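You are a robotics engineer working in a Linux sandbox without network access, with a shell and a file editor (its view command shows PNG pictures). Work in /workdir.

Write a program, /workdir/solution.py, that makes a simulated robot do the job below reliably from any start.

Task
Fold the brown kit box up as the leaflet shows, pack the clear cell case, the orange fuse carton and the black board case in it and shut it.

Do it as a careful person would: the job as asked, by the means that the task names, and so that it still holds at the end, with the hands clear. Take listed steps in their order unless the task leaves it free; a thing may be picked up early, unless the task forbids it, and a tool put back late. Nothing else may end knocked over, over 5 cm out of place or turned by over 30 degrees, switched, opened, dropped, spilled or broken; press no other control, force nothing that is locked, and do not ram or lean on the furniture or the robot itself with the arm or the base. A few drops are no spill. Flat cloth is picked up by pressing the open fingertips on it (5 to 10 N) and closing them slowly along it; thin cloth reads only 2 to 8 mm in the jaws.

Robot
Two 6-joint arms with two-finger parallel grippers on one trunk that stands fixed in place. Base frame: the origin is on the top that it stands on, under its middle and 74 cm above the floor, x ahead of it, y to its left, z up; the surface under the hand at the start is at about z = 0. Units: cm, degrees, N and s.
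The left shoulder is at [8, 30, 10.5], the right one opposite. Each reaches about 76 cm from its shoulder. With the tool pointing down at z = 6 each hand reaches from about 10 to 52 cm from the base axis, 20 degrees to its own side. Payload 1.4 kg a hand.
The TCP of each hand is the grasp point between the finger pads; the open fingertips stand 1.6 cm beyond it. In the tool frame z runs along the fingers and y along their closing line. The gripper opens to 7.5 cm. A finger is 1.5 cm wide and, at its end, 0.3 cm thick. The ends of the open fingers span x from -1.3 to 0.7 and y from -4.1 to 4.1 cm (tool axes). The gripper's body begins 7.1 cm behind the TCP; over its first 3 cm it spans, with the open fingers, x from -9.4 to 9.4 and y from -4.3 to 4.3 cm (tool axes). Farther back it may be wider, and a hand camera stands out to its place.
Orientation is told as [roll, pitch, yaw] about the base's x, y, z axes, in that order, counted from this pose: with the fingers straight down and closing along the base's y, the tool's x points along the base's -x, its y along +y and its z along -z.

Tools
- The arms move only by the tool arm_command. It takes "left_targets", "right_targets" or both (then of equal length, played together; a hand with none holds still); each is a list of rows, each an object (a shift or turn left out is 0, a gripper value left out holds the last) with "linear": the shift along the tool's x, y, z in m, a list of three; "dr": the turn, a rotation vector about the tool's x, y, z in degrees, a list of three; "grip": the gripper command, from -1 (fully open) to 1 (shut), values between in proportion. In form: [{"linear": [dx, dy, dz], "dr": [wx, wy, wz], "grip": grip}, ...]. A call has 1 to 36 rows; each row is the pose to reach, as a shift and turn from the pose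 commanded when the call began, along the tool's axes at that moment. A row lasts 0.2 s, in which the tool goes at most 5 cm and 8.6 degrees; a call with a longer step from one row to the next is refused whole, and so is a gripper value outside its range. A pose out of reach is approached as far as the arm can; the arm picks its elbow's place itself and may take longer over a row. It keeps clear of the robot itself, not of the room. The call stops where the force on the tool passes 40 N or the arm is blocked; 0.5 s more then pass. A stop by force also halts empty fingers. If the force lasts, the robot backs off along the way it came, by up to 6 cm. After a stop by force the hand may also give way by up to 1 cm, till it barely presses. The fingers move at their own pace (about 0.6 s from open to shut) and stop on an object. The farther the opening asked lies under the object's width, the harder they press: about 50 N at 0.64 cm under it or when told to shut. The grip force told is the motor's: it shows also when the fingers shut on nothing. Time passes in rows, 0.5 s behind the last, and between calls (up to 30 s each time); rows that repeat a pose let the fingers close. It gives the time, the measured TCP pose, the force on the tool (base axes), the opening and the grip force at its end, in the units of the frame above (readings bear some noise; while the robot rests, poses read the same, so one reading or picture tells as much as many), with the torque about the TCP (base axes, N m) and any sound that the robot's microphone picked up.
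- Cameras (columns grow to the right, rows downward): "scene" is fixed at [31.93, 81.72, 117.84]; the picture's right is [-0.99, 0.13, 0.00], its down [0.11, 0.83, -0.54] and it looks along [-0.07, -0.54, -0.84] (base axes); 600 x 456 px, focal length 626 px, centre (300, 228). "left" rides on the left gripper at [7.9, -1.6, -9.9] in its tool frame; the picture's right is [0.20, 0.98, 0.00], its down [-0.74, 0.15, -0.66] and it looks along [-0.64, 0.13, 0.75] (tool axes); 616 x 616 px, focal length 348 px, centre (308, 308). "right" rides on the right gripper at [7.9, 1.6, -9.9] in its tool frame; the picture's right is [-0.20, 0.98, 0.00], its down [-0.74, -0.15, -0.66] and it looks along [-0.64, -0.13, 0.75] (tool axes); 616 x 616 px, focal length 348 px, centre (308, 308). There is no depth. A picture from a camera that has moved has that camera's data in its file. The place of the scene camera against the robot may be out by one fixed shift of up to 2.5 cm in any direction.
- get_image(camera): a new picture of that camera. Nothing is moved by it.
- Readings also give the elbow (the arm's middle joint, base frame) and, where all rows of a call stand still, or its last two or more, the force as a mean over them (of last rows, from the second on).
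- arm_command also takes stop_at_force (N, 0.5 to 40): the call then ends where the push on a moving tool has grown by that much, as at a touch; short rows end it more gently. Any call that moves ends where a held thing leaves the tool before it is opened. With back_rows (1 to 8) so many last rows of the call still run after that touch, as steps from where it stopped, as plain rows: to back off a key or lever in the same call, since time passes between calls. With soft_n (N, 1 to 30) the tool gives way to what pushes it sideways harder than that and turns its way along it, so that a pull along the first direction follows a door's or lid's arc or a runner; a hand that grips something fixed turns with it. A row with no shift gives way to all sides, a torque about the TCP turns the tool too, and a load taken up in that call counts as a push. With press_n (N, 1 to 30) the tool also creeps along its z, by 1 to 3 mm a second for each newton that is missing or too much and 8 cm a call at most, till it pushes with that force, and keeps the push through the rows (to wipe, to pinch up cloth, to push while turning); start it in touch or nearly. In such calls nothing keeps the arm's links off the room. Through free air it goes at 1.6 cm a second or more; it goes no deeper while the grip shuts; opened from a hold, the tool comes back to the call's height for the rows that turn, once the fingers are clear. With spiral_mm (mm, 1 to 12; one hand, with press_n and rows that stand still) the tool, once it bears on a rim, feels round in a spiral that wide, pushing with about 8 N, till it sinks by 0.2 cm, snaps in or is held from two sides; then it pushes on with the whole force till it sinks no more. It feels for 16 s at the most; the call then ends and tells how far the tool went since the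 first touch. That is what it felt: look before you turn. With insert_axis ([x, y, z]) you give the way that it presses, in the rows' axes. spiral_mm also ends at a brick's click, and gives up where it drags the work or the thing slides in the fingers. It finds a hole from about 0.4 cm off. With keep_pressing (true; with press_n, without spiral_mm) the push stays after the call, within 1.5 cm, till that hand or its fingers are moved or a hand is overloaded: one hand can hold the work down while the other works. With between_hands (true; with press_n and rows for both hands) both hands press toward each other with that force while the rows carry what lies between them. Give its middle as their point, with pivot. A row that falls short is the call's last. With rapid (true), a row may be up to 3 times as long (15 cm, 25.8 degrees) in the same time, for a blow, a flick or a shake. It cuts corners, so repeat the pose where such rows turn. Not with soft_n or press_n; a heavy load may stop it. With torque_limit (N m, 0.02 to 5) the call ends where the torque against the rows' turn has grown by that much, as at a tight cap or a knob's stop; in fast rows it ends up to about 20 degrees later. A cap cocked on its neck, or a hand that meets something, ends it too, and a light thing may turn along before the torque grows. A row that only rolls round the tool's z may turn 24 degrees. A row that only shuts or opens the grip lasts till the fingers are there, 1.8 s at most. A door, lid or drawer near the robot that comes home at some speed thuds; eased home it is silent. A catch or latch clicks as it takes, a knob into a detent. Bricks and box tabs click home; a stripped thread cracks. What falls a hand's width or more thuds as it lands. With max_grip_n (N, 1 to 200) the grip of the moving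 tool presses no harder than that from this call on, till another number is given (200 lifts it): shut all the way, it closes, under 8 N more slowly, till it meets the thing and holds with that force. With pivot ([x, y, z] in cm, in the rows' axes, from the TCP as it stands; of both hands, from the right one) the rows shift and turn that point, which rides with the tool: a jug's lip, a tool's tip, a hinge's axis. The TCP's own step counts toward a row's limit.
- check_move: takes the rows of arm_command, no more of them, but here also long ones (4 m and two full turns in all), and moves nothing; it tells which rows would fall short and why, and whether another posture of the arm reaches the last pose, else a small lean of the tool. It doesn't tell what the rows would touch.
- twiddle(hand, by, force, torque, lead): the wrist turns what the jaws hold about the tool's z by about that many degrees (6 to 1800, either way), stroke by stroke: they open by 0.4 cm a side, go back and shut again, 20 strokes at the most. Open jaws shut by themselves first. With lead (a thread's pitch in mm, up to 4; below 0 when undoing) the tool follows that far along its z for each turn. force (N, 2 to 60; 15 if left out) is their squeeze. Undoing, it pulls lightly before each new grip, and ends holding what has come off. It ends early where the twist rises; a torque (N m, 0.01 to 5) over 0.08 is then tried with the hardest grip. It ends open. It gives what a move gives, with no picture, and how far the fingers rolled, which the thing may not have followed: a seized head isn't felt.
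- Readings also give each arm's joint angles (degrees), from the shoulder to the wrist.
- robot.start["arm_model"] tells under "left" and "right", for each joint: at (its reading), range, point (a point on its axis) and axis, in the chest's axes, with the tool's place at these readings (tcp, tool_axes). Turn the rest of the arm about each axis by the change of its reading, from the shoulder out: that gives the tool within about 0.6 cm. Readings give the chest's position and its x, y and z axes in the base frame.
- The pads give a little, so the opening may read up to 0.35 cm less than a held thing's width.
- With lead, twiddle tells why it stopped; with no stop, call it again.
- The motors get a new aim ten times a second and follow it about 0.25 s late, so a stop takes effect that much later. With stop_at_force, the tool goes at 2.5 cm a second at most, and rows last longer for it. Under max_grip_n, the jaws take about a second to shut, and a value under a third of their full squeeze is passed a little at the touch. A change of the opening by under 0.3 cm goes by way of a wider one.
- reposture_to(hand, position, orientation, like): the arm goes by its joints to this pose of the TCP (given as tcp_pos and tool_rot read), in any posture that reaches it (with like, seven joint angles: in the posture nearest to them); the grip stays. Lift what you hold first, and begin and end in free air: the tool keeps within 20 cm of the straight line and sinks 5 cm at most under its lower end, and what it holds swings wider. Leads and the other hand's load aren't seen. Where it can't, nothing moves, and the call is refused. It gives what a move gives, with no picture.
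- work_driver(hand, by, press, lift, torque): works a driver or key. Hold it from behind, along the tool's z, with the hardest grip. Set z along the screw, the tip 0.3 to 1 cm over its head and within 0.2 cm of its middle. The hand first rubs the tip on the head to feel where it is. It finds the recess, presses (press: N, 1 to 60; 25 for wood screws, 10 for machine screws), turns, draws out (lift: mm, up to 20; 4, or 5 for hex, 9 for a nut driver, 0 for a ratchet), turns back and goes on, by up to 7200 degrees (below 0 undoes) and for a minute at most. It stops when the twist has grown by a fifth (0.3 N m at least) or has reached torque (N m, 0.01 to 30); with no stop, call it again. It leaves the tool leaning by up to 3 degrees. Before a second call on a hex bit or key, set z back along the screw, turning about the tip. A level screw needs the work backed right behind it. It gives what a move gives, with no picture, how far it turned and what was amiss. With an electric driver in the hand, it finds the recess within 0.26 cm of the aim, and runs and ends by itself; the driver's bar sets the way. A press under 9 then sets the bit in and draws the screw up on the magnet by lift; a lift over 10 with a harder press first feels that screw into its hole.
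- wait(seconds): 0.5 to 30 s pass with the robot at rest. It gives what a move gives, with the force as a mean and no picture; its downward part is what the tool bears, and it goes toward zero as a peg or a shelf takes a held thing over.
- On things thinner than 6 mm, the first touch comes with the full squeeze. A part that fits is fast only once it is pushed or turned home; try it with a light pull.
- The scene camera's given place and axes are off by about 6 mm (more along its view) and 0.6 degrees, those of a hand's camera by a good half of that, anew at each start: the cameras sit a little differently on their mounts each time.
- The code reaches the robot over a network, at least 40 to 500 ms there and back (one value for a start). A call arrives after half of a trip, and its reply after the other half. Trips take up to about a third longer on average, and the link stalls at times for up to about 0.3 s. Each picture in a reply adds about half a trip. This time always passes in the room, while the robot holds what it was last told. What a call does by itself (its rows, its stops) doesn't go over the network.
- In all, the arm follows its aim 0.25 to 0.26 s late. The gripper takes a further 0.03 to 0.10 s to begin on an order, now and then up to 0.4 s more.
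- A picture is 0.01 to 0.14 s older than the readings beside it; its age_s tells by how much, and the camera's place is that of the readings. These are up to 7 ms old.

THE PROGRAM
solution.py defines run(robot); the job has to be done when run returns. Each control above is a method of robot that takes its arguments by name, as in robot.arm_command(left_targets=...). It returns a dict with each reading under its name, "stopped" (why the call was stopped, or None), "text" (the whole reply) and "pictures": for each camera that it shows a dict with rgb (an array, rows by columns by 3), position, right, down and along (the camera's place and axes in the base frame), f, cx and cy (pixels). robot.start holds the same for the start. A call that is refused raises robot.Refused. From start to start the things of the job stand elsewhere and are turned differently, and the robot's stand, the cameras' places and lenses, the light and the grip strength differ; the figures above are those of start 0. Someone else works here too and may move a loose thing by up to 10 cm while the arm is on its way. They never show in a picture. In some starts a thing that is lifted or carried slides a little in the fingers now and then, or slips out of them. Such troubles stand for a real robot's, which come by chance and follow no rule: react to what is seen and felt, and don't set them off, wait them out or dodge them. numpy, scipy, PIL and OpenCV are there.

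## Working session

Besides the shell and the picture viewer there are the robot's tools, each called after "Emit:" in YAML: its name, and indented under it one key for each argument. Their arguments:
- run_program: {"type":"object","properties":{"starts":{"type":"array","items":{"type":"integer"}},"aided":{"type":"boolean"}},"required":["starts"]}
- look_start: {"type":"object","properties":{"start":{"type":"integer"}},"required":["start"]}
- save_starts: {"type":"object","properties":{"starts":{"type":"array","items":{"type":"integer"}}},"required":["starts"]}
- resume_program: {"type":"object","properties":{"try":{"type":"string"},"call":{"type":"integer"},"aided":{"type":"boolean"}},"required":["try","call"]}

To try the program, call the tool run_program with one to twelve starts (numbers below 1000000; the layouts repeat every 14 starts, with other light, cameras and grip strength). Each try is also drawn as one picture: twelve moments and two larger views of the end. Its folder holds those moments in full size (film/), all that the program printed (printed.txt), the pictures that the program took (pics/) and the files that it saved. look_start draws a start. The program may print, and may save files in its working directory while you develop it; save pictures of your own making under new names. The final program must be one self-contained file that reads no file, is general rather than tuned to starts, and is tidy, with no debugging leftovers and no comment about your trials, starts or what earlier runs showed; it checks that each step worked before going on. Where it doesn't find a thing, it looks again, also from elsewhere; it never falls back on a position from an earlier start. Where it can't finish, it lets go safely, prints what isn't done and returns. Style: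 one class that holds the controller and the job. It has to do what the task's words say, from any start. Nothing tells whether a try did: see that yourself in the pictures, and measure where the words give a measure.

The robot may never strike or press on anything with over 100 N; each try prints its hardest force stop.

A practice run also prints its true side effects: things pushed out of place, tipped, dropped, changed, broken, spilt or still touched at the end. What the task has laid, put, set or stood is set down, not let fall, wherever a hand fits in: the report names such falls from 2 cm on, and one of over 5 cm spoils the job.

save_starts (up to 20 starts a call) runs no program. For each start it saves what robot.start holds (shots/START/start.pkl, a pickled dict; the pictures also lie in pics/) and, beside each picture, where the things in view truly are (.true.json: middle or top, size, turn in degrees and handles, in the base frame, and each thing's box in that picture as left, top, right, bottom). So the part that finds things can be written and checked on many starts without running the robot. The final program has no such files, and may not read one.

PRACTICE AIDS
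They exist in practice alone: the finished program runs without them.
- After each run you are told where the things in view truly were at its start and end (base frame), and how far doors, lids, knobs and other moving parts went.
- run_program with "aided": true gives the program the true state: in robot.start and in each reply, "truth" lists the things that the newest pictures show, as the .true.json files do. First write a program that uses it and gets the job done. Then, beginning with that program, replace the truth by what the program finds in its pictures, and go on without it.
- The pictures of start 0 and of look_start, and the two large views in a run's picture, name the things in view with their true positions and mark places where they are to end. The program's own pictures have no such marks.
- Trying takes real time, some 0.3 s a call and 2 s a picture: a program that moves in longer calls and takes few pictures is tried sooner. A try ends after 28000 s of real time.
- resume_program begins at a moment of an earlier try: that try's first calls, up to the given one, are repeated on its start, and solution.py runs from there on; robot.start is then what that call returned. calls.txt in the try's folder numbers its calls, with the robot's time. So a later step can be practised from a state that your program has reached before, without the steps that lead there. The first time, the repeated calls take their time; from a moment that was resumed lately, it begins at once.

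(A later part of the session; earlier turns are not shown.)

```bash
cd /workdir; cat src/00_head.py src/05_box.py
```

```text
"""Folds the kit box, packs the three things and shuts the lid.

Lengths are in cm, angles in degrees, forces in N. The box frame has its origin in the middle of the
box's floor, X toward the lid and Y to the left of that.
"""
from collections import namedtuple
from itertools import product

import cv2
import numpy as np
from scipy import ndimage
from scipy.optimize import least_squares
from scipy.spatial.transform import Rotation

X, Y, Z = np.eye(3)
HANDS = ('left', 'right')
SIDE = {'left': 1, 'right': -1}
OTHER = {'left': 'right', 'right': 'left'}

# ---------------------------------------------------------------- the arms
JOINTS = [0, 1, 3, 4, 5, 6]
LIMITS = np.array([[-148, -88, 2, -88, 2, -118], [173, 118, 175, 88, 178, 118]], float)
STIFFNESS = np.array([80, 80, 80, 10, 10, 10.])          # N m per radian
FRICTION = np.array([.25, .65, .4, .55, .5, .45])         # degrees that a moving joint trails its aim
SWING = np.array([1, 1, 1, .6, .6, .4])                   # how much a degree of each joint moves the hand
DOWN = np.diag([-1., 1, -1])
TIP = np.array([0, 0, 1.6])
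OPEN = 7.5
SLACK = .3                                                # play between the motors' readings and loaded fingertips
HOVER = 3.2 * Z
PARKED = np.array([0, -42, 95, 78, 90, 0.])

# Balls round the links: link number, place in the link's axes, radius.
BALLS = np.array([
    [0, 0, 0, -2, 4.5], [1, 0, 0, 0, 4.5], [1, 0, 0, 7, 3.5], [1, 0, 0, 13, 3.5], [1, 0, 0, 20, 3.8],
    [2, 0, 0, 0, 5], [2, 5, 0, 5, 4.4], [2, 11, 0, 6, 3.3], [2, 17, 0, 6, 3.3], [3, 0, 0, 0, 3.8],
    [3, 5.5, 0, -7.4, 4.6], [4, 0, 0, 0, 3.6], [5, -4.4, 0, -13, 3.6],
    [5, -1.8, 2.2, -8.4, 2.7], [5, -1.8, -2.2, -8.4, 2.7], [5, -6.8, 2.2, -8.4, 2.7], [5, -6.8, -2.2, -8.4, 2.7],
    [5, 3.8, -.9, -11.5, 1.3], [5, 8.4, -1.6, -10.4, 2.3],
    [5, -1.6, 1, -4.5, 2.3], [5, -1.6, -1, -4.5, 2.3], [5, -6, 1, -5, 2.1], [5, -6, -1, -5, 2.1],
    [5, -1.2, .3, -1.4, 1.7], [5, -1.2, -.3, -1.4, 1.7], [5, 0, .1, .8, .8], [5, 0, -.1, .8, .8]])
FEET = np.array([(6, 30 * s + y, 2.6) for s in (1, -1) for y in (-7.3, -3.6, 3.6, 7.3)])      # balls round the arms' base plates
WRIST, CAMERA, FINGERS = 9, 17, 19                        # first ball of each group

# One point of a hand's way: fingertips' middle, tool axes, opening, force to exert, and which finger exerts it.
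Way = namedtuple('Way', 'tip axes width force finger', defaults=(0., np.zeros(3), 0))


def vec(*values):
    return np.array(values, float)


def unit(v):
    return v / np.linalg.norm(v, axis=-1, keepdims=True)


def cos(degrees):
    return np.cos(np.radians(degrees))


def sin(degrees):
    return np.sin(np.radians(degrees))


def wrap(degrees):
    return (degrees + 180) % 360 - 180


def heading(degrees):
    return vec(cos(degrees), sin(degrees), 0)


def apply(R, v):
    return (R @ np.asarray(v, float)[..., None])[..., 0]


def inverse(R):
    return np.swapaxes(R, -1, -2)


def about(axis, degrees):
    """Turn about a unit axis; degrees may be an array."""
    K = np.cross(np.eye(3), axis)
    a = np.radians(np.asarray(degrees, float))[..., None, None]
    return np.eye(3) + np.sin(a) * K + (1 - np.cos(a)) * (K @ K)


def spin(rotation_vector):
    angle = np.linalg.norm(rotation_vector)
    return about(np.asarray(rotation_vector) / angle, angle) if angle > 1e-12 else np.eye(3)


def spin_of(R):
    return Rotation.from_matrix(R).as_rotvec(degrees=True)


def tool_axes(along, closing):
    """Axes of a tool whose fingers point along one line and close as nearly as may be along another."""
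    z = unit(along)
    y = unit(closing - z * (closing @ z))
    return np.array([np.cross(y, z), y, z]).T


def links(hand, q):
    """Origins and axes of the six links for joint angles q; the last is the TCP with the tool's axes."""
    side, q = SIDE[hand], np.asarray(q, float)
    R = [about(Z, -side * q[..., 0])]
    for axis, angle in ((Y, q[..., 1]), (Y, q[..., 2] - 90), (Y, q[..., 3] - 90), (X, side * (q[..., 4] - 90))):
        R.append(R[-1] @ about(axis, angle))
    R.append(R[-1] @ about(Z, side * q[..., 5]) @ DOWN)
    p = [vec(6, 30 * side, 6.4) + 0 * R[0][..., 0]]
    for k, step in ((0, (2, 0, 4.1)), (1, (0, 0, 26.4)), (2, (24.5, 0, 6)), (3, (0, 0, -7.4)), (5, (4.4, 0, 16.6))):
        p.append(p[-1] + R[k] @ vec(*step))
    return np.stack(p, -2), np.stack(R, -3)


def joint_angles(hand, tcp, axes):
    """Joint angles for a pose of the TCP, and the cm by which it lies inside the arm's reach."""
    side = SIDE[hand]
    wrist = tcp - axes @ vec(4.4, 0, 16.6) - vec(6, 30 * side, 10.5)
    azimuth = np.degrees(np.arctan2(wrist[..., 1], wrist[..., 0]))
    M = about(Z, -azimuth) @ axes @ DOWN
    pitch = np.degrees(np.arctan2(M[..., 0, 2], M[..., 2, 2]))
    sway = -np.degrees(np.arcsin(np.clip(M[..., 1, 2], -1, 1)))
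    roll = np.degrees(np.arctan2(M[..., 1, 0], M[..., 1, 1]))
    out = np.hypot(wrist[..., 0], wrist[..., 1]) - 2 + 7.4 * sin(pitch)
    up = wrist[..., 2] + 7.4 * cos(pitch)
    upper, fore = 26.4, np.hypot(24.5, 6)
    bend = np.arccos(np.clip((out ** 2 + up ** 2 - upper ** 2 - fore ** 2) / (2 * upper * fore), -1, 1))
    shoulder = np.degrees(np.arctan2(out, up) - np.arctan2(fore * np.sin(bend), upper + fore * np.cos(bend)))
    elbow = np.degrees(bend + np.arctan2(6, 24.5))
    nod = wrap(pitch + 180 - shoulder - elbow)
    q = np.stack([-side * azimuth, shoulder, elbow, nod, 90 + side * sway, side * roll], -1)
    return q, upper + fore - np.hypot(out, up)


def joint_torques(hand, p, R, point, force):
    """Torques (N m) of a force at a point of the tool about the six joints."""
    side = SIDE[hand]
    axes = np.stack([-side * R[..., 0, :, 2], R[..., 1, :, 1], R[..., 2, :, 1], R[..., 3, :, 1],
                     side * R[..., 4, :, 0], side * R[..., 4, :, 2]], -2)
    arms = point[..., None, :] - p[..., [0, 1, 2, 3, 4, 4], :]
    return np.sum(axes * np.cross(arms, np.asarray(force, float)[..., None, :]), -1) / 100


def weight_torques(hand, q):
    p, R = links(hand, q)
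    total = 0
    for link, kg in enumerate((1.2, 1., .45, .4), 1):
        middle = (p[..., link, :] + p[..., min(link + 1, 4), :]) / 2
        total = total + joint_torques(hand, p, R, middle, -9.81 * kg * Z) * (np.arange(6) <= link)
    return total + joint_torques(hand, p, R, p[..., 5, :] + R[..., 5, :, :] @ vec(-4.4, 0, -9.5), -9.81 * .7 * Z)


def balls(hand, q, width):
    """Middles of the balls that stand for an arm."""
    p, R = links(hand, q)
    link = BALLS[:, 0].astype(int)
    local = np.broadcast_to(BALLS[:, 1:4], np.shape(q)[:-1] + (len(BALLS), 3)).copy()
    local[..., CAMERA:FINGERS, 1] *= SIDE[hand]
    local[..., FINGERS:, 1] += np.sign(BALLS[FINGERS:, 2]) * np.asarray(width, float)[..., None] / 2
    return p[..., link, :] + apply(R[..., link, :, :], local)


def gaps(a, radii_a, b, radii_b):
    """Least gap between two sets of balls."""
    squares = (a ** 2).sum(-1)[..., None] + (b ** 2).sum(-1)[..., None, :] - 2 * a @ inverse(b)
    return (np.sqrt(np.maximum(squares, 0)) - radii_a[:, None] - radii_b).min((-1, -2))


def block(middle, yaw, size, slope=0.):
    """Planes of an upright block standing on the table; its -Y face may lean back by slope."""
    R = about(Z, yaw)
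    normals = np.array([R @ X, -R @ X, R @ Y, R @ (-Y * cos(slope) + Z * sin(slope)), Z])
    foot = vec(middle[0], middle[1], 0)
    points = foot + np.array([R @ X * size[0], -R @ X * size[0], R @ Y * size[1], -R @ Y * size[1], 2 * Z * size[2]]) / 2
    return normals, np.sum(normals * points, 1)


# ---------------------------------------------------------------- the box
CARD = .3
Panel = namedtuple('Panel', 'parent hinge outward outline')


def both_halves(half):
    return half + [(x, -y) for x, y in half[::-1]]


def cut_panels():
    """The blank as it lies flat: each panel with its parent, a point of its crease, the way it runs on, its outline."""
    panels = {'floor': (None, (0, 0), X, both_halves([(6.4, 9.15), (-6.4, 9.15)])),
              'front': ('floor', (-6.4, 0), -X, both_halves([(-6.4, 9.15), (-10.33, 9.15)])),
              'rim': ('front', (-10.33, 0), -X, both_halves([(-10.33, 8.87), (-11.02, 8.86)])),
              'inner': ('rim', (-11.02, 0), -X, both_halves([(-11.02, 8.86), (-14.57, 8.59), (-14.58, 6.9), (-14.87, 6.7),
                                                             (-14.87, 3.5), (-14.58, 3.3)])),
              'back': ('floor', (6.4, 0), X, both_halves([(10.3, 8.95), (6.4, 8.95)])),
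              'lid': ('back', (10.3, 0), X, both_halves([(22.13, 8.7), (10.3, 8.7)])),
              'flap': ('lid', (22.13, 0), X, both_halves([(25.15, 7.04), (22.13, 8.17)]))}
    for name, s in SIDE.items():
        def flip(points):
            return [(x, y * s) for x, y in points[::s]]
        side = name + ' side'
        panels[side] = ('floor', (0, 9.15 * s), Y * s, flip([(6.05, 9.15), (6.05, 13.03), (-6.05, 13.03), (-6.05, 9.15)]))
        panels[name + ' front ear'] = (side, (-6.05, 11 * s), -X, flip(
            [(-6.05, 9.45), (-6.05, 12.83), (-8.96, 12.83), (-11, 11.82), (-11, 9.45)]))
        panels[name + ' back ear'] = (side, (6.05, 11 * s), X, flip(
            [(10.8, 9.45), (10.8, 11.81), (8.76, 12.82), (6.05, 12.82), (6.05, 9.45)]))
        panels[name + ' wing'] = ('lid', (17.3, 8.7 * s), Y * s, flip(
            [(21.44, 8.7), (20.27, 11.76), (14.37, 11.76), (12.78, 10.96), (11.44, 9.92), (10.84, 8.7)]))
    return {name: Panel(parent, vec(*hinge, CARD / 2), outward, np.array([(x, y, CARD / 2) for x, y in outline]))
            for name, (parent, hinge, outward, outline) in panels.items()}


PANELS = cut_panels()


def frame_of(pose):
    """Axes and origin of something that lies on the table at (x, y, yaw)."""
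    return about(Z, pose[2]), vec(pose[0], pose[1], 0)


def panel_frames(pose, folds):
    """For each panel, the turn and shift that take it from the flat blank to its place."""
    frames = {'floor': frame_of(pose)}
    for name, panel in PANELS.items():
        if panel.parent:
            R, t = frames[panel.parent]
            fold = about(np.cross(panel.outward, Z), folds.get(name, 0.))
            frames[name] = R @ fold, t + R @ (panel.hinge - fold @ panel.hinge)
    return frames


def spread(outline, step):
    """Points along a flat outline and over its inside."""
    points = [a + (b - a) * k for a, b in zip(outline, np.roll(outline, -1, 0))
              for k in np.arange(0, 1, 1 / np.ceil(np.linalg.norm(b - a) / step))]
    low, high = outline.min(0), outline.max(0)
    contour = outline[:, :2].astype(np.float32)
    points += [vec(x, y, low[2]) for x in np.arange(low[0] + step, high[0], step)
               for y in np.arange(low[1] + step, high[1], step) if cv2.pointPolygonTest(contour, (x, y), True) > step / 3]
    return np.array(points)


PANEL_POINTS = {name: spread(panel.outline, 1.8) for name, panel in PANELS.items()}


def box_points(pose, folds, without=()):
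    return np.vstack([PANEL_POINTS[name] @ R.T + t for name, (R, t) in panel_frames(pose, folds).items()
                      if name not in without])


def placed(ways, pose):
    """Ways given in the box frame, in the robot's frame."""
    R, t = frame_of(pose)
    return [w._replace(tip=R @ w.tip + t, axes=R @ w.axes, force=R @ w.force) for w in ways]


def stacked(ways):
    """The fields of a list of ways as arrays."""
    return Way(*(np.array(field, float) for field in zip(*ways)))


def between(start, ways, step, turn=6., newtons=3.):
    """The ways with as many points between them as keep each row within a step, a turn and a change of force."""
    rows = []
    for end in ways:
        rotation = spin_of(inverse(start.axes) @ end.axes)
        count = max(np.linalg.norm(end.tip - start.tip) / step, np.linalg.norm(rotation) / turn,
                    np.linalg.norm(end.force - start.force) / newtons, abs(end.width - start.width) / 1.5)
        count = max(1, int(np.ceil(count - 1e-6)))
        for k in np.arange(1, count + 1) / count:
            rows.append(Way(start.tip + (end.tip - start.tip) * k, start.axes @ spin(rotation * k),
                            start.width + (end.width - start.width) * k,
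                            start.force + (end.force - start.force) * k, end.finger))
        start = end
    return rows


def pad(point, push, finger, tilt=4., width=OPEN, force=np.zeros(3), lean=0.):
    """The pose that has the end of one finger's inner face at a point, facing the way of the push."""
    across = push * cos(tilt) + Z * sin(tilt)
    axes = about(across, lean) @ tool_axes(push * sin(tilt) - Z * cos(tilt), -finger * across)
    return Way(point + across * width / 2, axes, width, force, finger)


def leaning(azimuth, lean, roll):
    """Axes of a tool whose wrist stands off toward an azimuth, rolled about its fingers."""
    return about(Z, azimuth) @ about(Y, lean) @ about(Z, roll) @ DOWN


def arc(hinge, push, angle, radius):
    """A point of a panel that has been raised by an angle from lying flat against the push."""
    return hinge + (Z * sin(angle) - push * cos(angle)) * radius


def normal(push, angle):
    """The way in which such a panel moves on."""
    return push * sin(angle) + Z * cos(angle)


def prise_ways(hinge, push, length, squeeze, finger, angle=25):
    """Raises a flat panel a little, by the friction of a finger that is pushed hard against its edge."""
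    def at(angle, radius, height, force=0 * Z):
        return pad(arc(hinge, push, angle, radius) + Z * height, push, finger, 7, 4.5, force)

    lift = [at(a, length, -.12, -squeeze * arc(0, push, a, 1) + (1.2 + min(4.5, .3 * a)) * normal(push, a))
            for a in np.linspace(5, angle, 5)]
    return {'down': [at(0, length + 1.4, 3), at(0, length + 1.1, .5), at(0, length + .9, -.15, -6 * Z)],
            'bite': [at(0, length, -.15, squeeze * push - 6 * Z)],
            'lift': [at(0, length, -.15, squeeze * push)] + lift,
            'let go': [at(angle, length, -.1), at(angle, length + 1.4, -.1)]}


def crease_ways(hinge, push, length, angle, finger, rest):
    """Sweeps a panel that stands a little off the table over to an angle, and follows it back to its rest."""
    def at(a, force=0 * Z, clear=0.):
        point = arc(hinge, push, a, length - 1) - .15 * normal(push, a)
        if a < 88:
            point = arc(hinge, push, a, length) - Z - .15 * push
        return pad(point - clear * push, push, finger, 10, 4.5, force)

    sweep = [at(45, 9 * push + Z)] + [at(a, 4.5 * normal(push, a) + 1.5 * push) for a in np.arange(60, angle - 10, 15)]
    sweep += [at(angle, 8 * normal(push, angle))] * 3
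    back = [at(a, clear=.4) for a in (*np.arange(angle - 20, rest, -20), rest - 15)]
    return {'sweep': sweep, 'back': back + [back[-1]._replace(tip=back[-1].tip + 5 * Z)]}


def finger_end(depth):
    """Corners of the shut fingers' last cm, from the tip, in the tool's axes."""
    return np.array([(x, s * (.25 + .17 * d), -d) for d in (0, depth) for x in (.7, -.4 - .9 * d) for s in (1, -1)])


def ear_ways(side, end, lean, leaning_to, heel):
    """Leads an ear round its upright crease with the shut fingertips, then sets the side upright again.

    Directions are told as the ear's angle at which its outer face looks that way; heel is a first and a last one.
    Gives None unless the very tips touch the ear at first: a touch higher up would push the side over instead.
    """
    def outside(a):
        return side * Y * cos(a) + end * X * sin(a)

    def axes_at(a):
        return about(np.cross(Z, outside(leaning_to)), lean) @ tool_axes(-Z, np.cross(Z, outside(np.interp(a, (0, 150), heel))))

    def reach(a, depth):
        return (-finger_end(depth) @ axes_at(a).T @ outside(a)).max()

    def at(a, clear=0., newtons=0., above=0.):
        height = np.interp(a, (0, 70), (.9, 2.2))
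        tip = vec(6.05 * end, 9.45 * side, height + above) + 3.4 * outside(a + 90)
        return Way(tip + (.15 + clear + reach(a, 3.3 - height)) * outside(a), axes_at(a), 0., -newtons * outside(a))

    def beside(clear, height, newtons=0.):
        return Way(vec(4 * end, (9.3 + reach(0, 1) + clear) * side, height), axes_at(0), 0., -newtons * side * Y)

    if any((-finger_end(1)[4:] @ axes_at(a).T @ outside(a)).max() > reach(a, 0) - .06 for a in (-10, 10, 30)):
        return None
    return {'down': [at(-40, 1, above=4), at(-40, 1)],
            'sweep': [at(a, newtons=1.2) for a in (-25, -5, 15, 35, 55, 75, 95, 115, 135, 148)],
            'back': [at(a, .3) for a in (125, 100, 75)] + [at(75, .3, above=3)],
            'square': [beside(1.3, 5.2), beside(1.3, 2.8), beside(-.15, 2.8, 1.5), beside(1, 2.8), beside(1, 5.2)]}


def side_grip(side, x, closing, lean):
    """The jaws round a standing side."""
    return Way(vec(x, 9.4 * side, 1.3), about(Y, lean) @ tool_axes(-Z, closing * Y), 3.5)


def tipped(end, angle):
    """Turn and shift that tip the box over the crease of its front (-1) or back (1) wall."""
    R, hinge = about(Y, end * angle), vec(6.4 * end, 0, .15)
    return R, hinge - R @ hinge


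def chain_ways(hinge, push, reach, finger, angle):
    """Stands up a row of panels whose end is a little off the table."""
    def at(a, overlap, tilt):
        tip = arc(hinge, push, a, reach) - overlap * Z if a < 70 else arc(hinge, push, a, reach - overlap)
        return pad(tip - .15 * push, push, finger, tilt, 4.5, 26 / reach * unit(push + normal(push, a)))

    return {'under': [pad(arc(hinge, push, 0, reach + 1) + h * Z, push, finger, 20, 4.5) for h in (3.5, .15)],
            'raise': [at(14, 1.6, 20), at(32, 2, 20), at(50, 2.2, 20), at(70, 2.1, 12), at(angle, 2.1, 0)]}


def roll_ways(y, finger):
    """Starts the rim's first crease, rolls the inner wall over the ears and pushes its foot home."""
    upright, foot = pad(0, X, finger, 0).axes, vec(-6.4, y, .15)

    def pinching(front, newtons=0., width=0.):
        return Way(arc(foot, X, front, 3.93) + .25 * Z, upright, width, -newtons * normal(X, front))

    def pressing(x, z, force=0 * Z, tilt=0.):
        return pad(vec(x, y, z), -X, -finger, tilt, 4., force)

    def rolling(front, rim, inner, newtons, slant=0., tilt=0.):
        angle = front + rim + inner
        x, _, z = arc(foot, X, front, 3.93) + arc(0, X, front + rim, .69) + arc(0, X, angle, 2.9) - .15 * normal(X, angle)
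        return pressing(x - .25 * (angle < 180), z, newtons * normal(X, angle + slant), tilt)

    return {'pinch': [pinching(90, width=2.)] + [pinching(90)] * 2,
            'bend': [pinching(a, n) for a, n in ((70, 0), (50, 3), (28, 6), (8, 6))],
            'behind': [pinching(45), pinching(45, width=4.)] + [pressing(x, z) for x, z in ((-7, 8.3), (-14, 8.3), (-14, 4.2))],
            'roll': [rolling(20, 42, 0, 0), rolling(38, 44, 0, 1), rolling(55, 46, 0, 2), rolling(72, 48, 0, 3), rolling(86, 52, 3, 3.5), rolling(90, 64, 8, 5)],
            'tuck': [rolling(90, 74, 16, 7.5, 10), rolling(90, 78, 35, 8.5, 10, 3), rolling(90, 80, 55, 8, 0, 6)],
            'home': [rolling(90, 84, 75, 8, -10, 7), rolling(90, 90, 90, 10, -20, 7), rolling(90, 90, 90, 14, -25, 7)],
            'off': [pressing(-4.6, z, tilt=t) for z, t in ((1.3, 7), (6, 0))]}


def shut_ways(y, finger):
    """Swings the lid over and presses it down."""
    def at(angle, radius, tilt, newtons):
        tip = arc(vec(6.4, y, 4.1), -X, angle, radius) - .3 * normal(-X, angle)
        return pad(tip, -X, finger, tilt, 0., newtons * normal(-X, angle))

    behind = pad(arc(vec(6.4, y, .15), -X, 38, 12), -X, finger, 60, 0.)
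    return {'swing': [behind, at(55, 8.5, 55, 1), at(80, 8, 50, 2), at(110, 8, 45, 2), at(135, 8, 35, 2), at(160, 8, 30, 3)],
            'press': [at(180, 8, 25, 12)]}


def holds(points, newtons, pull=0 * Z):
    """Ways in which the shut fingertips can press on some points of the card."""
    return [Way(vec(*point, CARD), leaning(azimuth, lean, roll), 0., pull - newtons * Z)
            for point in points for lean in (12, 25, 38) for azimuth in range(0, 360, 30) for roll in range(0, 360, 45)]


class Trouble(Exception):
    """A step cannot be done."""


# ---------------------------------------------------------------- the things to pack
Item = namedtuple('Item', 'size slot')                    # length, width, height; its Y in the box
ITEMS = {'clear cell case': Item(vec(7.4, 4.4, 2.3), 5.),
         'orange fuse carton': Item(vec(7.2, 3.2, 2.8), 0.),
         'black board case': Item(vec(7.7, 4.5, 2.2), -5.)}


def item_points(name, pose):
    """Points on the top of a thing that lies at (x, y, yaw)."""
    R, t = frame_of(pose)
    return np.array([(x, y, 1) for x in (-.5, -.17, .17, .5) for y in (-.5, 0, .5)]) * ITEMS[name].size @ R.T + t


def glide(corners, pivot, step=1.5, turn=5.):
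    """Poses (x, y, yaw) along straight legs, turning about a point that lies on the thing's X axis."""
    corners = np.array([(*(vec(x, y, 0) + pivot * heading(yaw))[:2], yaw) for x, y, yaw in corners])
    poses = np.vstack([corners[:1]] + [
        np.linspace(a, b, 2 + int(max(np.linalg.norm((b - a)[:2]) / step, abs(b - a)[2] / turn)))[1:]
        for a, b in zip(corners, corners[1:])])
    return poses - pivot * np.c_[cos(poses[:, 2]), sin(poses[:, 2]), 0 * poses[:, 2]]


def riding(way, poses):
    """A way that is fixed to a thing, at each of the thing's poses."""
    R, count = about(Z, poses[:, 2]), len(poses)
    return Way(R @ way.tip + poses * vec(1, 1, 0), R @ way.axes, np.full(count, way.width),
               np.tile(way.force, (count, 1)), np.zeros(count))
```

```bash
cd /workdir; cat src/10_motion.py src/20_plans.py
```

```text
class BoxPacker:
    """Moves the two arms, looks through the cameras and does the job."""

    def __init__(self, robot):
        self.robot = robot
        self.readings = robot.start
        self.errors = {hand: np.zeros(24) for hand in HANDS}
        self.sent = {hand: self.read_angles(hand) for hand in HANDS}
        self.wanted = dict(self.sent)
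        self.trailing = {hand: np.zeros(6) for hand in HANDS}
        self.aim = {hand: self.here(hand) for hand in HANDS}
        self.random = np.random.default_rng(0)
        self.blocks = []
        self.pose = None
        self.folds = {}
        self.items = {}

    # ------------------------------------------------------------ where the hands are
    def read_angles(self, hand):
        """The joint angles, taken from the finer readings of the TCP."""
        axes = Rotation.from_euler('xyz', self.readings[hand + '_tool_rot'], degrees=True).as_matrix() @ DOWN
        return joint_angles(hand, vec(*self.readings[hand + '_tcp_pos']), axes)[0]

    def tool(self, hand, q, errors=None):
        """True place of the TCP and true tool axes at joint readings q."""
        e = self.errors[hand] if errors is None else errors
        p, R = links(hand, q + e[:6] + e[6:12] * weight_torques(hand, q))
        stand, foot = spin(e[12:15]), vec(6, 30 * SIDE[hand], 6.4)
        return (p[..., 5, :] - foot) @ stand.T + foot + e[15:18], stand @ R[..., 5, :, :] @ spin(e[18:21])

    def angles(self, hand, tip, axes):
        """Joint readings at which the fingertips truly have this pose, and how far that is within reach."""
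        e = self.errors[hand]
        stand, foot = spin(e[12:15]), vec(6, 30 * SIDE[hand], 6.4)
        q, reach = joint_angles(hand, (tip - axes @ TIP - foot - e[15:18]) @ stand + foot,
                                stand.T @ axes @ spin(-e[18:21]))
        return q - e[:6] - e[6:12] * weight_torques(hand, q - e[:6]), reach

    def way_at(self, hand, q, width):
        tcp, axes = self.tool(hand, q)
        return Way(tcp + axes @ TIP, axes, width)

    def here(self, hand):
        return self.way_at(hand, self.read_angles(hand), min(self.readings[hand + '_gripper_width'], OPEN))

    def strain(self, hand, q, rows):
        """Degrees by which the soft joints must be led past q to exert the rows' forces."""
        p, R = links(hand, q)
        contact = TIP + (rows.finger * rows.width / 2)[..., None] * Y
        point = p[..., 5, :] + apply(R[..., 5, :, :], contact)
        return np.degrees(joint_torques(hand, p, R, point, rows.force) / STIFFNESS)

    # ------------------------------------------------------------ room to move
    def room(self, hand, q, width, points=None):
        """Least gap of an arm to the table, the trunk, its own base, the fixed things and some points."""
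        middle, radius = balls(hand, q, width), BALLS[:, 4]
        body, own = self.body_room(hand, middle), slice(WRIST, -4)
        gap = np.minimum(body, (middle[..., own, 2] - radius[own]).min(-1))
        for normals, offsets in self.blocks:
            gap = np.minimum(gap, ((middle[..., 4:, :] @ normals.T - offsets).max(-1) - radius[4:]).min(-1))
        if points is not None and len(points):
            gap = np.minimum(gap, gaps(middle[..., WRIST:, :], radius[WRIST:], points, np.zeros(len(points))))
        return gap

    @staticmethod
    def body_room(hand, middle):
        radius, height = BALLS[:, 4], middle[..., 2]
        trunk = np.hypot(middle[..., 0] - .3 + .28 * np.maximum(height - 11, 0), middle[..., 1]) - radius
        base = np.minimum(gaps(middle[..., WRIST + 1:, :], radius[WRIST + 1:], middle[..., :5, :], radius[:5]),
                          gaps(middle[..., WRIST + 1:, :], radius[WRIST + 1:], FEET, np.full(len(FEET), 4.3)))
        return np.minimum((trunk - np.interp(height, (4.5, 12.5), (6, 2.5))).min(-1), base - .5)

    def rate(self, hand, rows, points=None):
        """How much room (cm) the rows leave, and the arm's balls at them, both as it stands and as it is led."""
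        q, reach = self.angles(hand, rows.tip, rows.axes)
        led = q + self.strain(hand, q, rows)
        true = q + self.errors[hand][:6]
        margin = np.minimum(np.minimum(led, q) - LIMITS[0], LIMITS[1] - np.maximum(led, q)).min(-1) / 3
        stiff = (np.minimum(q[..., 2], led[..., 2]) - 25) / 3
        led_balls = balls(hand, led, rows.width)
        ahead = np.linalg.norm(links(hand, led)[0][..., 5, :] - links(hand, q)[0][..., 5, :], axis=-1)
        room = np.min([margin, stiff, reach * 5, 14 - ahead, self.room(hand, true, rows.width, points),
                       self.body_room(hand, led_balls)], 0)
        return room, np.stack([balls(hand, true, rows.width), led_balls])

    def other_arm(self, hand):
        other = OTHER[hand]
        width = self.aim[other].width
        return np.vstack([balls(other, self.wanted[other], width), balls(other, self.sent[other], width)])

    # ------------------------------------------------------------ moving
    def send(self, paths, **options):
        """Plays lists of (joint angles, opening) for one or both hands; tells whether all rows ran."""
        poses = {}
        for hand, (q, width) in paths.items():
            q, width = np.vstack([self.sent[hand], np.clip(q, LIMITS[0] + .7, LIMITS[1] - .7)]), np.r_[width[0], width]
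            p, R = links(hand, q)
            steps = np.linalg.norm(np.diff(p[:, 5], axis=0), axis=1) / 4.2
            turns = np.linalg.norm(spin_of(inverse(R[:-1, 5]) @ R[1:, 5]), axis=1) / 7.5
            counts = np.ceil(np.maximum(np.maximum(steps, turns), .1)).astype(int)
            at = np.concatenate([k + np.arange(1, n + 1) / n for k, n in enumerate(counts)])
            poses[hand] = np.array([np.interp(at, np.arange(len(q)), column) for column in (*q.T, width)]).T
        length = max(map(len, poses.values()))
        for first in range(0, length, 36):
            targets, last = {}, {}
            for hand, rows in poses.items():
                rows = rows[np.minimum(np.arange(first, min(first + 36, length)), len(rows) - 1)]
                p0, R0 = (x[5] for x in links(hand, self.sent[hand]))
                p, R = (x[:, 5] for x in links(hand, rows[:, :6]))
                grips = np.clip(1 - 2 * rows[:, 6] / OPEN, -1, 1)
                targets[hand + '_targets'] = [{'linear': list(map(float, shift)), 'dr': list(map(float, turn)), 'grip': float(grip)}
                                              for shift, turn, grip in zip((p - p0) @ R0 / 100, spin_of(R0.T @ R), grips)]
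                last[hand] = rows[-1, :6]
            self.readings = self.robot.arm_command(**targets, **options)
            if self.readings['stopped'] or 'out of reach' in self.readings['text']:
                for hand in poses:
                    self.sent[hand] = self.wanted[hand] = self.read_angles(hand)
                    self.aim[hand] = self.here(hand)
                return False
            self.sent.update(last)
        return True

    def lead(self, hand, q):
        """The joint aims that bring the joints to q against their friction."""
        aims = []
        for row in q:
            self.trailing[hand] = np.clip(self.trailing[hand] + (row - self.wanted[hand]) / .15, -1, 1)
            self.wanted[hand] = row
            aims.append(row + self.trailing[hand] * FRICTION)
        return np.array(aims)

    def move(self, ways, step=2., **options):
        """Takes the fingertips of one or both hands along ways in the robot's frame."""
        paths = {}
        for hand, list_ in ways.items():
            rows = between(self.aim[hand], list_, step)
            self.aim[hand], rows = rows[-1], stacked(rows)
            q = self.angles(hand, rows.tip, rows.axes)[0]
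            paths[hand] = self.lead(hand, q) + self.strain(hand, q, rows), rows.width
        return self.send(paths, **options)

    def work(self, ways, step=2., **options):
        """The same for ways in the box frame."""
        return self.move({hand: placed(list_, self.pose) for hand, list_ in ways.items()}, step, **options)

    def lag(self, hand, push):
        """How many cm the fingertips trail their aim along a push, and how many cm they give to each newton of it."""
        aim, q = self.aim[hand]._replace(force=push), self.wanted[hand]
        give = links(hand, q + self.strain(hand, q, stacked([aim]))[0])[0][5] - links(hand, q)[0][5]
        return (aim.tip - self.here(hand).tip) @ push, give @ push * 1.1

    def follow(self, hand, ways, most, step=1.):
        """Pushes something along ways in the box frame, with as much more or less force as keeps the fingers on them."""
        extra = 0.
        for way in between(self.aim[hand], placed(ways, self.pose), step, newtons=30):
            newtons = np.linalg.norm(way.force)
            push = way.force / max(newtons, 1e-6)
            extra = np.clip(extra, -newtons, most - newtons)
            self.move({hand: [way._replace(force=push * (newtons + extra))]}, .5)
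            if newtons:
                behind, give = self.lag(hand, push)
                extra += .8 * (behind + SLACK) / give

    def rise(self, hand, height, width=None):
        """Eases off and takes the fingertips straight up."""
        now = self.aim[hand]._replace(force=0 * Z)
        up = now._replace(tip=vec(now.tip[0], now.tip[1], max(height, now.tip[2])))
        return self.move({hand: [now, up] + ([] if width is None else [up._replace(width=width)])})

    def pause(self, seconds):
        self.readings = self.robot.wait(seconds=seconds)

    def obstacles(self, but=None):
        """Points on the standing parts of the box and on the things to pack."""
        points = [item_points(name, pose) for name, pose in self.items.items() if name != but]
        if self.pose is not None and but != 'box':
            points.append(box_points(self.pose, self.folds))
        points = np.vstack([np.zeros((0, 3))] + points)
        return points[points[:, 2] > .8]

    def route(self, hand, goal, width):
        """Joint angles that lead to the goal through free air, or None."""
        other, points, start = self.other_arm(hand), self.obstacles(), self.wanted[hand]

        def free_room(q):
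            true = q + self.errors[hand][:6]
            middle = balls(hand, true, width)
            return np.min([self.room(hand, true, width, points), middle[:, -2:, 2].min(1) - 2,
                           gaps(middle, BALLS[:, 4], other, np.tile(BALLS[:, 4], 2)) - 1], 0)

        def line(a, b):
            return np.linspace(a, b, int(np.abs((b - a) * SWING).max() / 2.5) + 2)[1:]

        def free_part(q):
            near = np.min([ends[k] - .3 + np.abs((q - end) * SWING).max(1) / 15 for k, end in enumerate((start, goal))], 0)
            return np.argmin(np.r_[free_room(q) > np.minimum(1.5, near), False])

        def grow(tree, toward):
            nearest = min(tree, key=lambda branch: np.abs((branch[-1] - toward) * SWING).sum())
            q = line(nearest[-1], toward)
            count = free_part(q)
            count = count if count == len(q) else count - 2
            if count > 0:
                tree.append(nearest + [q[count - 1]])
            return count == len(q)

        if (goal < LIMITS[0]).any() or (goal > LIMITS[1]).any():
            return None
        ends, trees = free_room(np.array([start, goal])), ([[start]], [[goal]])
        met = grow(trees[0], goal)
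        for attempt in range(1500):
            if met:
                break
            first, second = trees[attempt % 2], trees[1 - attempt % 2]
            toward = first[self.random.integers(len(first))][-1] + self.random.normal(size=6) * 12 / SWING - vec(0, 8, 0, 0, 0, 0)
            grow(first, np.clip(toward, LIMITS[0] + vec(5, 35, 25, 5, 20, 3), LIMITS[1] - vec(5, 5, 15, 3, 20, 3)))
            met = grow(second, first[-1][-1])
        if not met:
            return None
        corners, path = trees[0][-1] + trees[1][-1][::-1], [start]
        while len(corners) > 1:
            reach = next((k for k in range(len(corners) - 1, 1, -1)
                          if free_part(line(corners[0], corners[k])) == len(line(corners[0], corners[k]))), 1)
            path.extend(line(corners[0], corners[reach]))
            corners = corners[reach:]
        return np.array(path[1:])

    def travel(self, hand, way):
        """Takes a hand to a pose in the robot's frame by any free route."""
        goal = self.angles(hand, way.tip, way.axes)[0]
        q = self.route(hand, goal, max(way.width, self.aim[hand].width))
        if q is None:
            raise Trouble(f'the {hand} arm has no free way')
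        self.aim[hand] = way._replace(force=0 * Z)
        if not self.send({hand: (self.lead(hand, q[::-2][::-1]), np.full(len(q[::2]), way.width))}):
            raise Trouble(f'the {hand} arm was stopped on its way')

    def settle(self, hand):
        """Gives the arm its place anew in so many words, for all other moves only count from the last."""
        q = self.wanted[hand] + np.where(self.wanted[hand] > LIMITS.mean(0), -2, 2)
        p, R = links(hand, q)
        angles = Rotation.from_matrix(R[5] @ DOWN).as_euler('xyz', degrees=True)
        self.readings = self.robot.reposture_to(hand=hand, position=p[5].tolist(), orientation=angles.tolist(),
                                                like=np.insert(q, 2, 0).tolist())
        self.sent[hand] = self.wanted[hand] = q
        self.aim[hand] = self.way_at(hand, q, self.aim[hand].width)

    def park(self, hand, needed=None):
        """Folds an arm up over its base, turned away from the places that are needed, unless it is clear of them."""
        def gap(q):
            return gaps(balls(hand, q, OPEN)[2:], BALLS[2:, 4], needed, np.full(len(needed), 4.))

        q = PARKED
        if needed is not None:
            if gap(self.wanted[hand]) > 3 and self.aim[hand].tip[2] > 3:
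                return
            q = max((PARKED + vec(turn, 0, 0, 0, 0, 0) for turn in (0, -30, 30, -60, -90)),
                    key=lambda q: min(gap(q), self.room(hand, q, OPEN), 3))
        self.travel(hand, self.way_at(hand, q, self.aim[hand].width))

    # ------------------------------------------------------------ choosing hands and postures
    def best_plan(self, pose, options, folds, enough=2.):
        """Of (stages, ways to hold the box) options, the one with most room: room, hand, stages, hold."""
        points = box_points(pose, folds)
        points = points[points[:, 2] > 1.5]
        rated = []
        for stages, hold in options:
            ways = [way for stage in stages.values() for way in stage]
            rows = stacked(placed(ways, pose))
            for hand in HANDS:
                room, arm = self.rate(hand, rows)
                rated.append((min(room.min(), enough + room.min() / 50) - 3 * (1 + rows.axes[0, 2, 2]), hand, stages, hold, arm))
        best, known = (-9., None, None, None), {}
        for room, hand, stages, hold, arm in sorted(rated, key=lambda r: -r[0])[:12]:
            if room <= best[0] + .05 or room < -1:
                break
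            if hold is None:
                return room, hand, stages, None
            if (id(hold), hand) not in known:
                R, t = frame_of(pose)
                rows = hold._replace(tip=hold.tip @ R.T + t, axes=R @ hold.axes, force=hold.force @ R.T)
                held, holder = self.rate(OTHER[hand], rows)
                held = np.minimum(held, self.rate(OTHER[hand], rows._replace(tip=rows.tip + HOVER, force=0 * rows.force))[0])
                usable = np.flatnonzero(held > -1)
                if len(points) and len(usable):
                    held[usable] = np.minimum(held[usable], gaps(holder[0, usable, WRIST:], BALLS[WRIST:, 4],
                                                                 points, np.full(len(points), -.4)))
                known[id(hold), hand] = held, holder
            held, holder = known[id(hold), hand]
            usable = np.flatnonzero(held > max(best[0], -1))
            if len(usable):
                radii = np.tile(BALLS[:, 4], arm.shape[1])
                apart = np.min([gaps(holder[k, usable], BALLS[:, 4], arm[k].reshape(-1, 3), radii) for k in (0, 1)], 0)
                scores = np.minimum(np.minimum(held[usable], apart - 1), room) - 1.5 * (1 + hold.axes[usable, 2, 2])
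                if scores.max() > best[0]:
                    best = scores.max(), hand, stages, Way(*(field[usable[scores.argmax()]] for field in hold))
        return best

    @staticmethod
    def options(step):
        """The ways in which a step may be done, each with the ways of holding the box meanwhile."""
        side = SIDE.get(step.split()[0])
        found = []
        if step.endswith(('side', 'wing')):
            wing = step.endswith('wing')
            length, squeeze, angle = (3.06, 18, 155) if wing else (3.88, 15, 152)
            for x in (16, 18.5) if wing else (-3, 0, 3):
                hinge, push = vec(x, PANELS[step].hinge[1], .15), -side * Y
                hold = stacked(holds([(x + d, -5.5 * side) for d in (-2, 2)] + [(x, -3 * side), (x, -7 * side)], 27, -5 * push))
                found += [({**prise_ways(hinge, push, length, squeeze, f), **crease_ways(hinge, push, length, angle, f, 80)}, hold)
                          for f in (1, -1)]
        elif step.endswith('ear'):
            end = -1 if 'front' in step else 1
            hold = stacked(holds([(-end * 2, -side * 4), (-end * 2, side * 3), (-9, 0), (13, 4), (13, -4), (19, 0)], 12))
            found = [(ear_ways(side, end, lean, toward, heel), hold)
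                     for lean, toward in ((12, 10), (16, 10), (20, -25), (20, 45), (26, 10), (28, -35), (28, 55))
                     for heel in ((65, 85), (35, 85), (0, 85), (-45, 90), (65, 130))]
            found = [option for option in found if option[0]]
        elif step == 'front':
            hold = stacked(holds([(2, -3), (2, 3), (3.5, 0)], 20, -2 * X))
            found = [({**chain_ways(vec(-6.4, .6 * f, .15), X, 8.15, f, 90), **roll_ways(.6 * f, f)}, hold) for f in (1, -1)]
        elif step == 'back':
            hold = stacked(holds([(-1.5, -3), (-1.5, 3), (2, 0)], 14, 2 * X))
            found = [(chain_ways(vec(6.4, y, .15), -X, 18.6, f, 95), hold) for f in (1, -1) for y in (-3, 0, 3)]
        elif step == 'flap':
            hold = stacked(holds([(13, -4), (13, 0), (13, 4)], 27, 5 * X))
            found = [({**prise_ways(vec(22.13, y, .15), -X, 3.02, 22, f), **crease_ways(vec(22.13, y, .15), -X, 3.02, 135, f, 80)}, hold)
                     for f in (1, -1) for y in (-4, 0, 4)]
        elif step == 'shut':
            hold = stacked([Way(vec(-5.9, y, 4.25), leaning(180 + swing, lean, roll), 0., -10 * Z)
                            for y in (-4, 0, 4) for swing in (-30, -15, 0, 15, 30) for lean in (35, 45) for roll in (-90, 90)])
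            found = [(shut_ways(y, f), hold) for f in (1, -1) for y in (-4, 0, 4)]
        return found


    def tip_plan(self, pose, folds, end, angle):
        """Room, hand, ways and the places swept for tipping the box by a side, so that the table bends a crease."""
        R, t = frame_of(pose)
        card = box_points((0, 0, 0), folds)
        raised, angles = card[card[:, 0] * end < 6.4], np.linspace(0, angle, 6)
        swept = [(raised @ T.T + shift) @ R.T + t for T, shift in (tipped(end, a) for a in angles)]
        best = (-9., None, None, None)
        for side, closing, lean in product((1, -1), (1, -1), (0, 12, 24, 36)):
            grip = side_grip(side, 0, closing, -end * lean)
            grip = side_grip(side, end * (4.7 - (finger_end(2.4) @ grip.axes[0] * end).max()), closing, -end * lean)
            held = [Way(T @ grip.tip + shift, T @ grip.axes, 0., -3 * Z * (a > 0)) for a in angles for T, shift in [tipped(end, a)]]
            stages = {'down': [grip._replace(tip=grip.tip + 4.5 * Z), grip], 'tip': held}
            for hand in HANDS:
                room, arm = self.rate(hand, stacked(placed(stages['down'] + held, pose)))
                if room.min() > best[0]:
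                    room = min(room.min(), *(gaps(middle[1:FINGERS], BALLS[1:FINGERS, 4], points, np.zeros(len(points)))
                                             for middle, points in zip(arm[0, 3:], swept[1:])))
                    score = min(room, 2) - .15 * (4.7 - end * grip.tip[0])
                    if score > best[0]:
                        best = score, hand, stages, np.vstack(swept + list(arm[0]))
        return best
```

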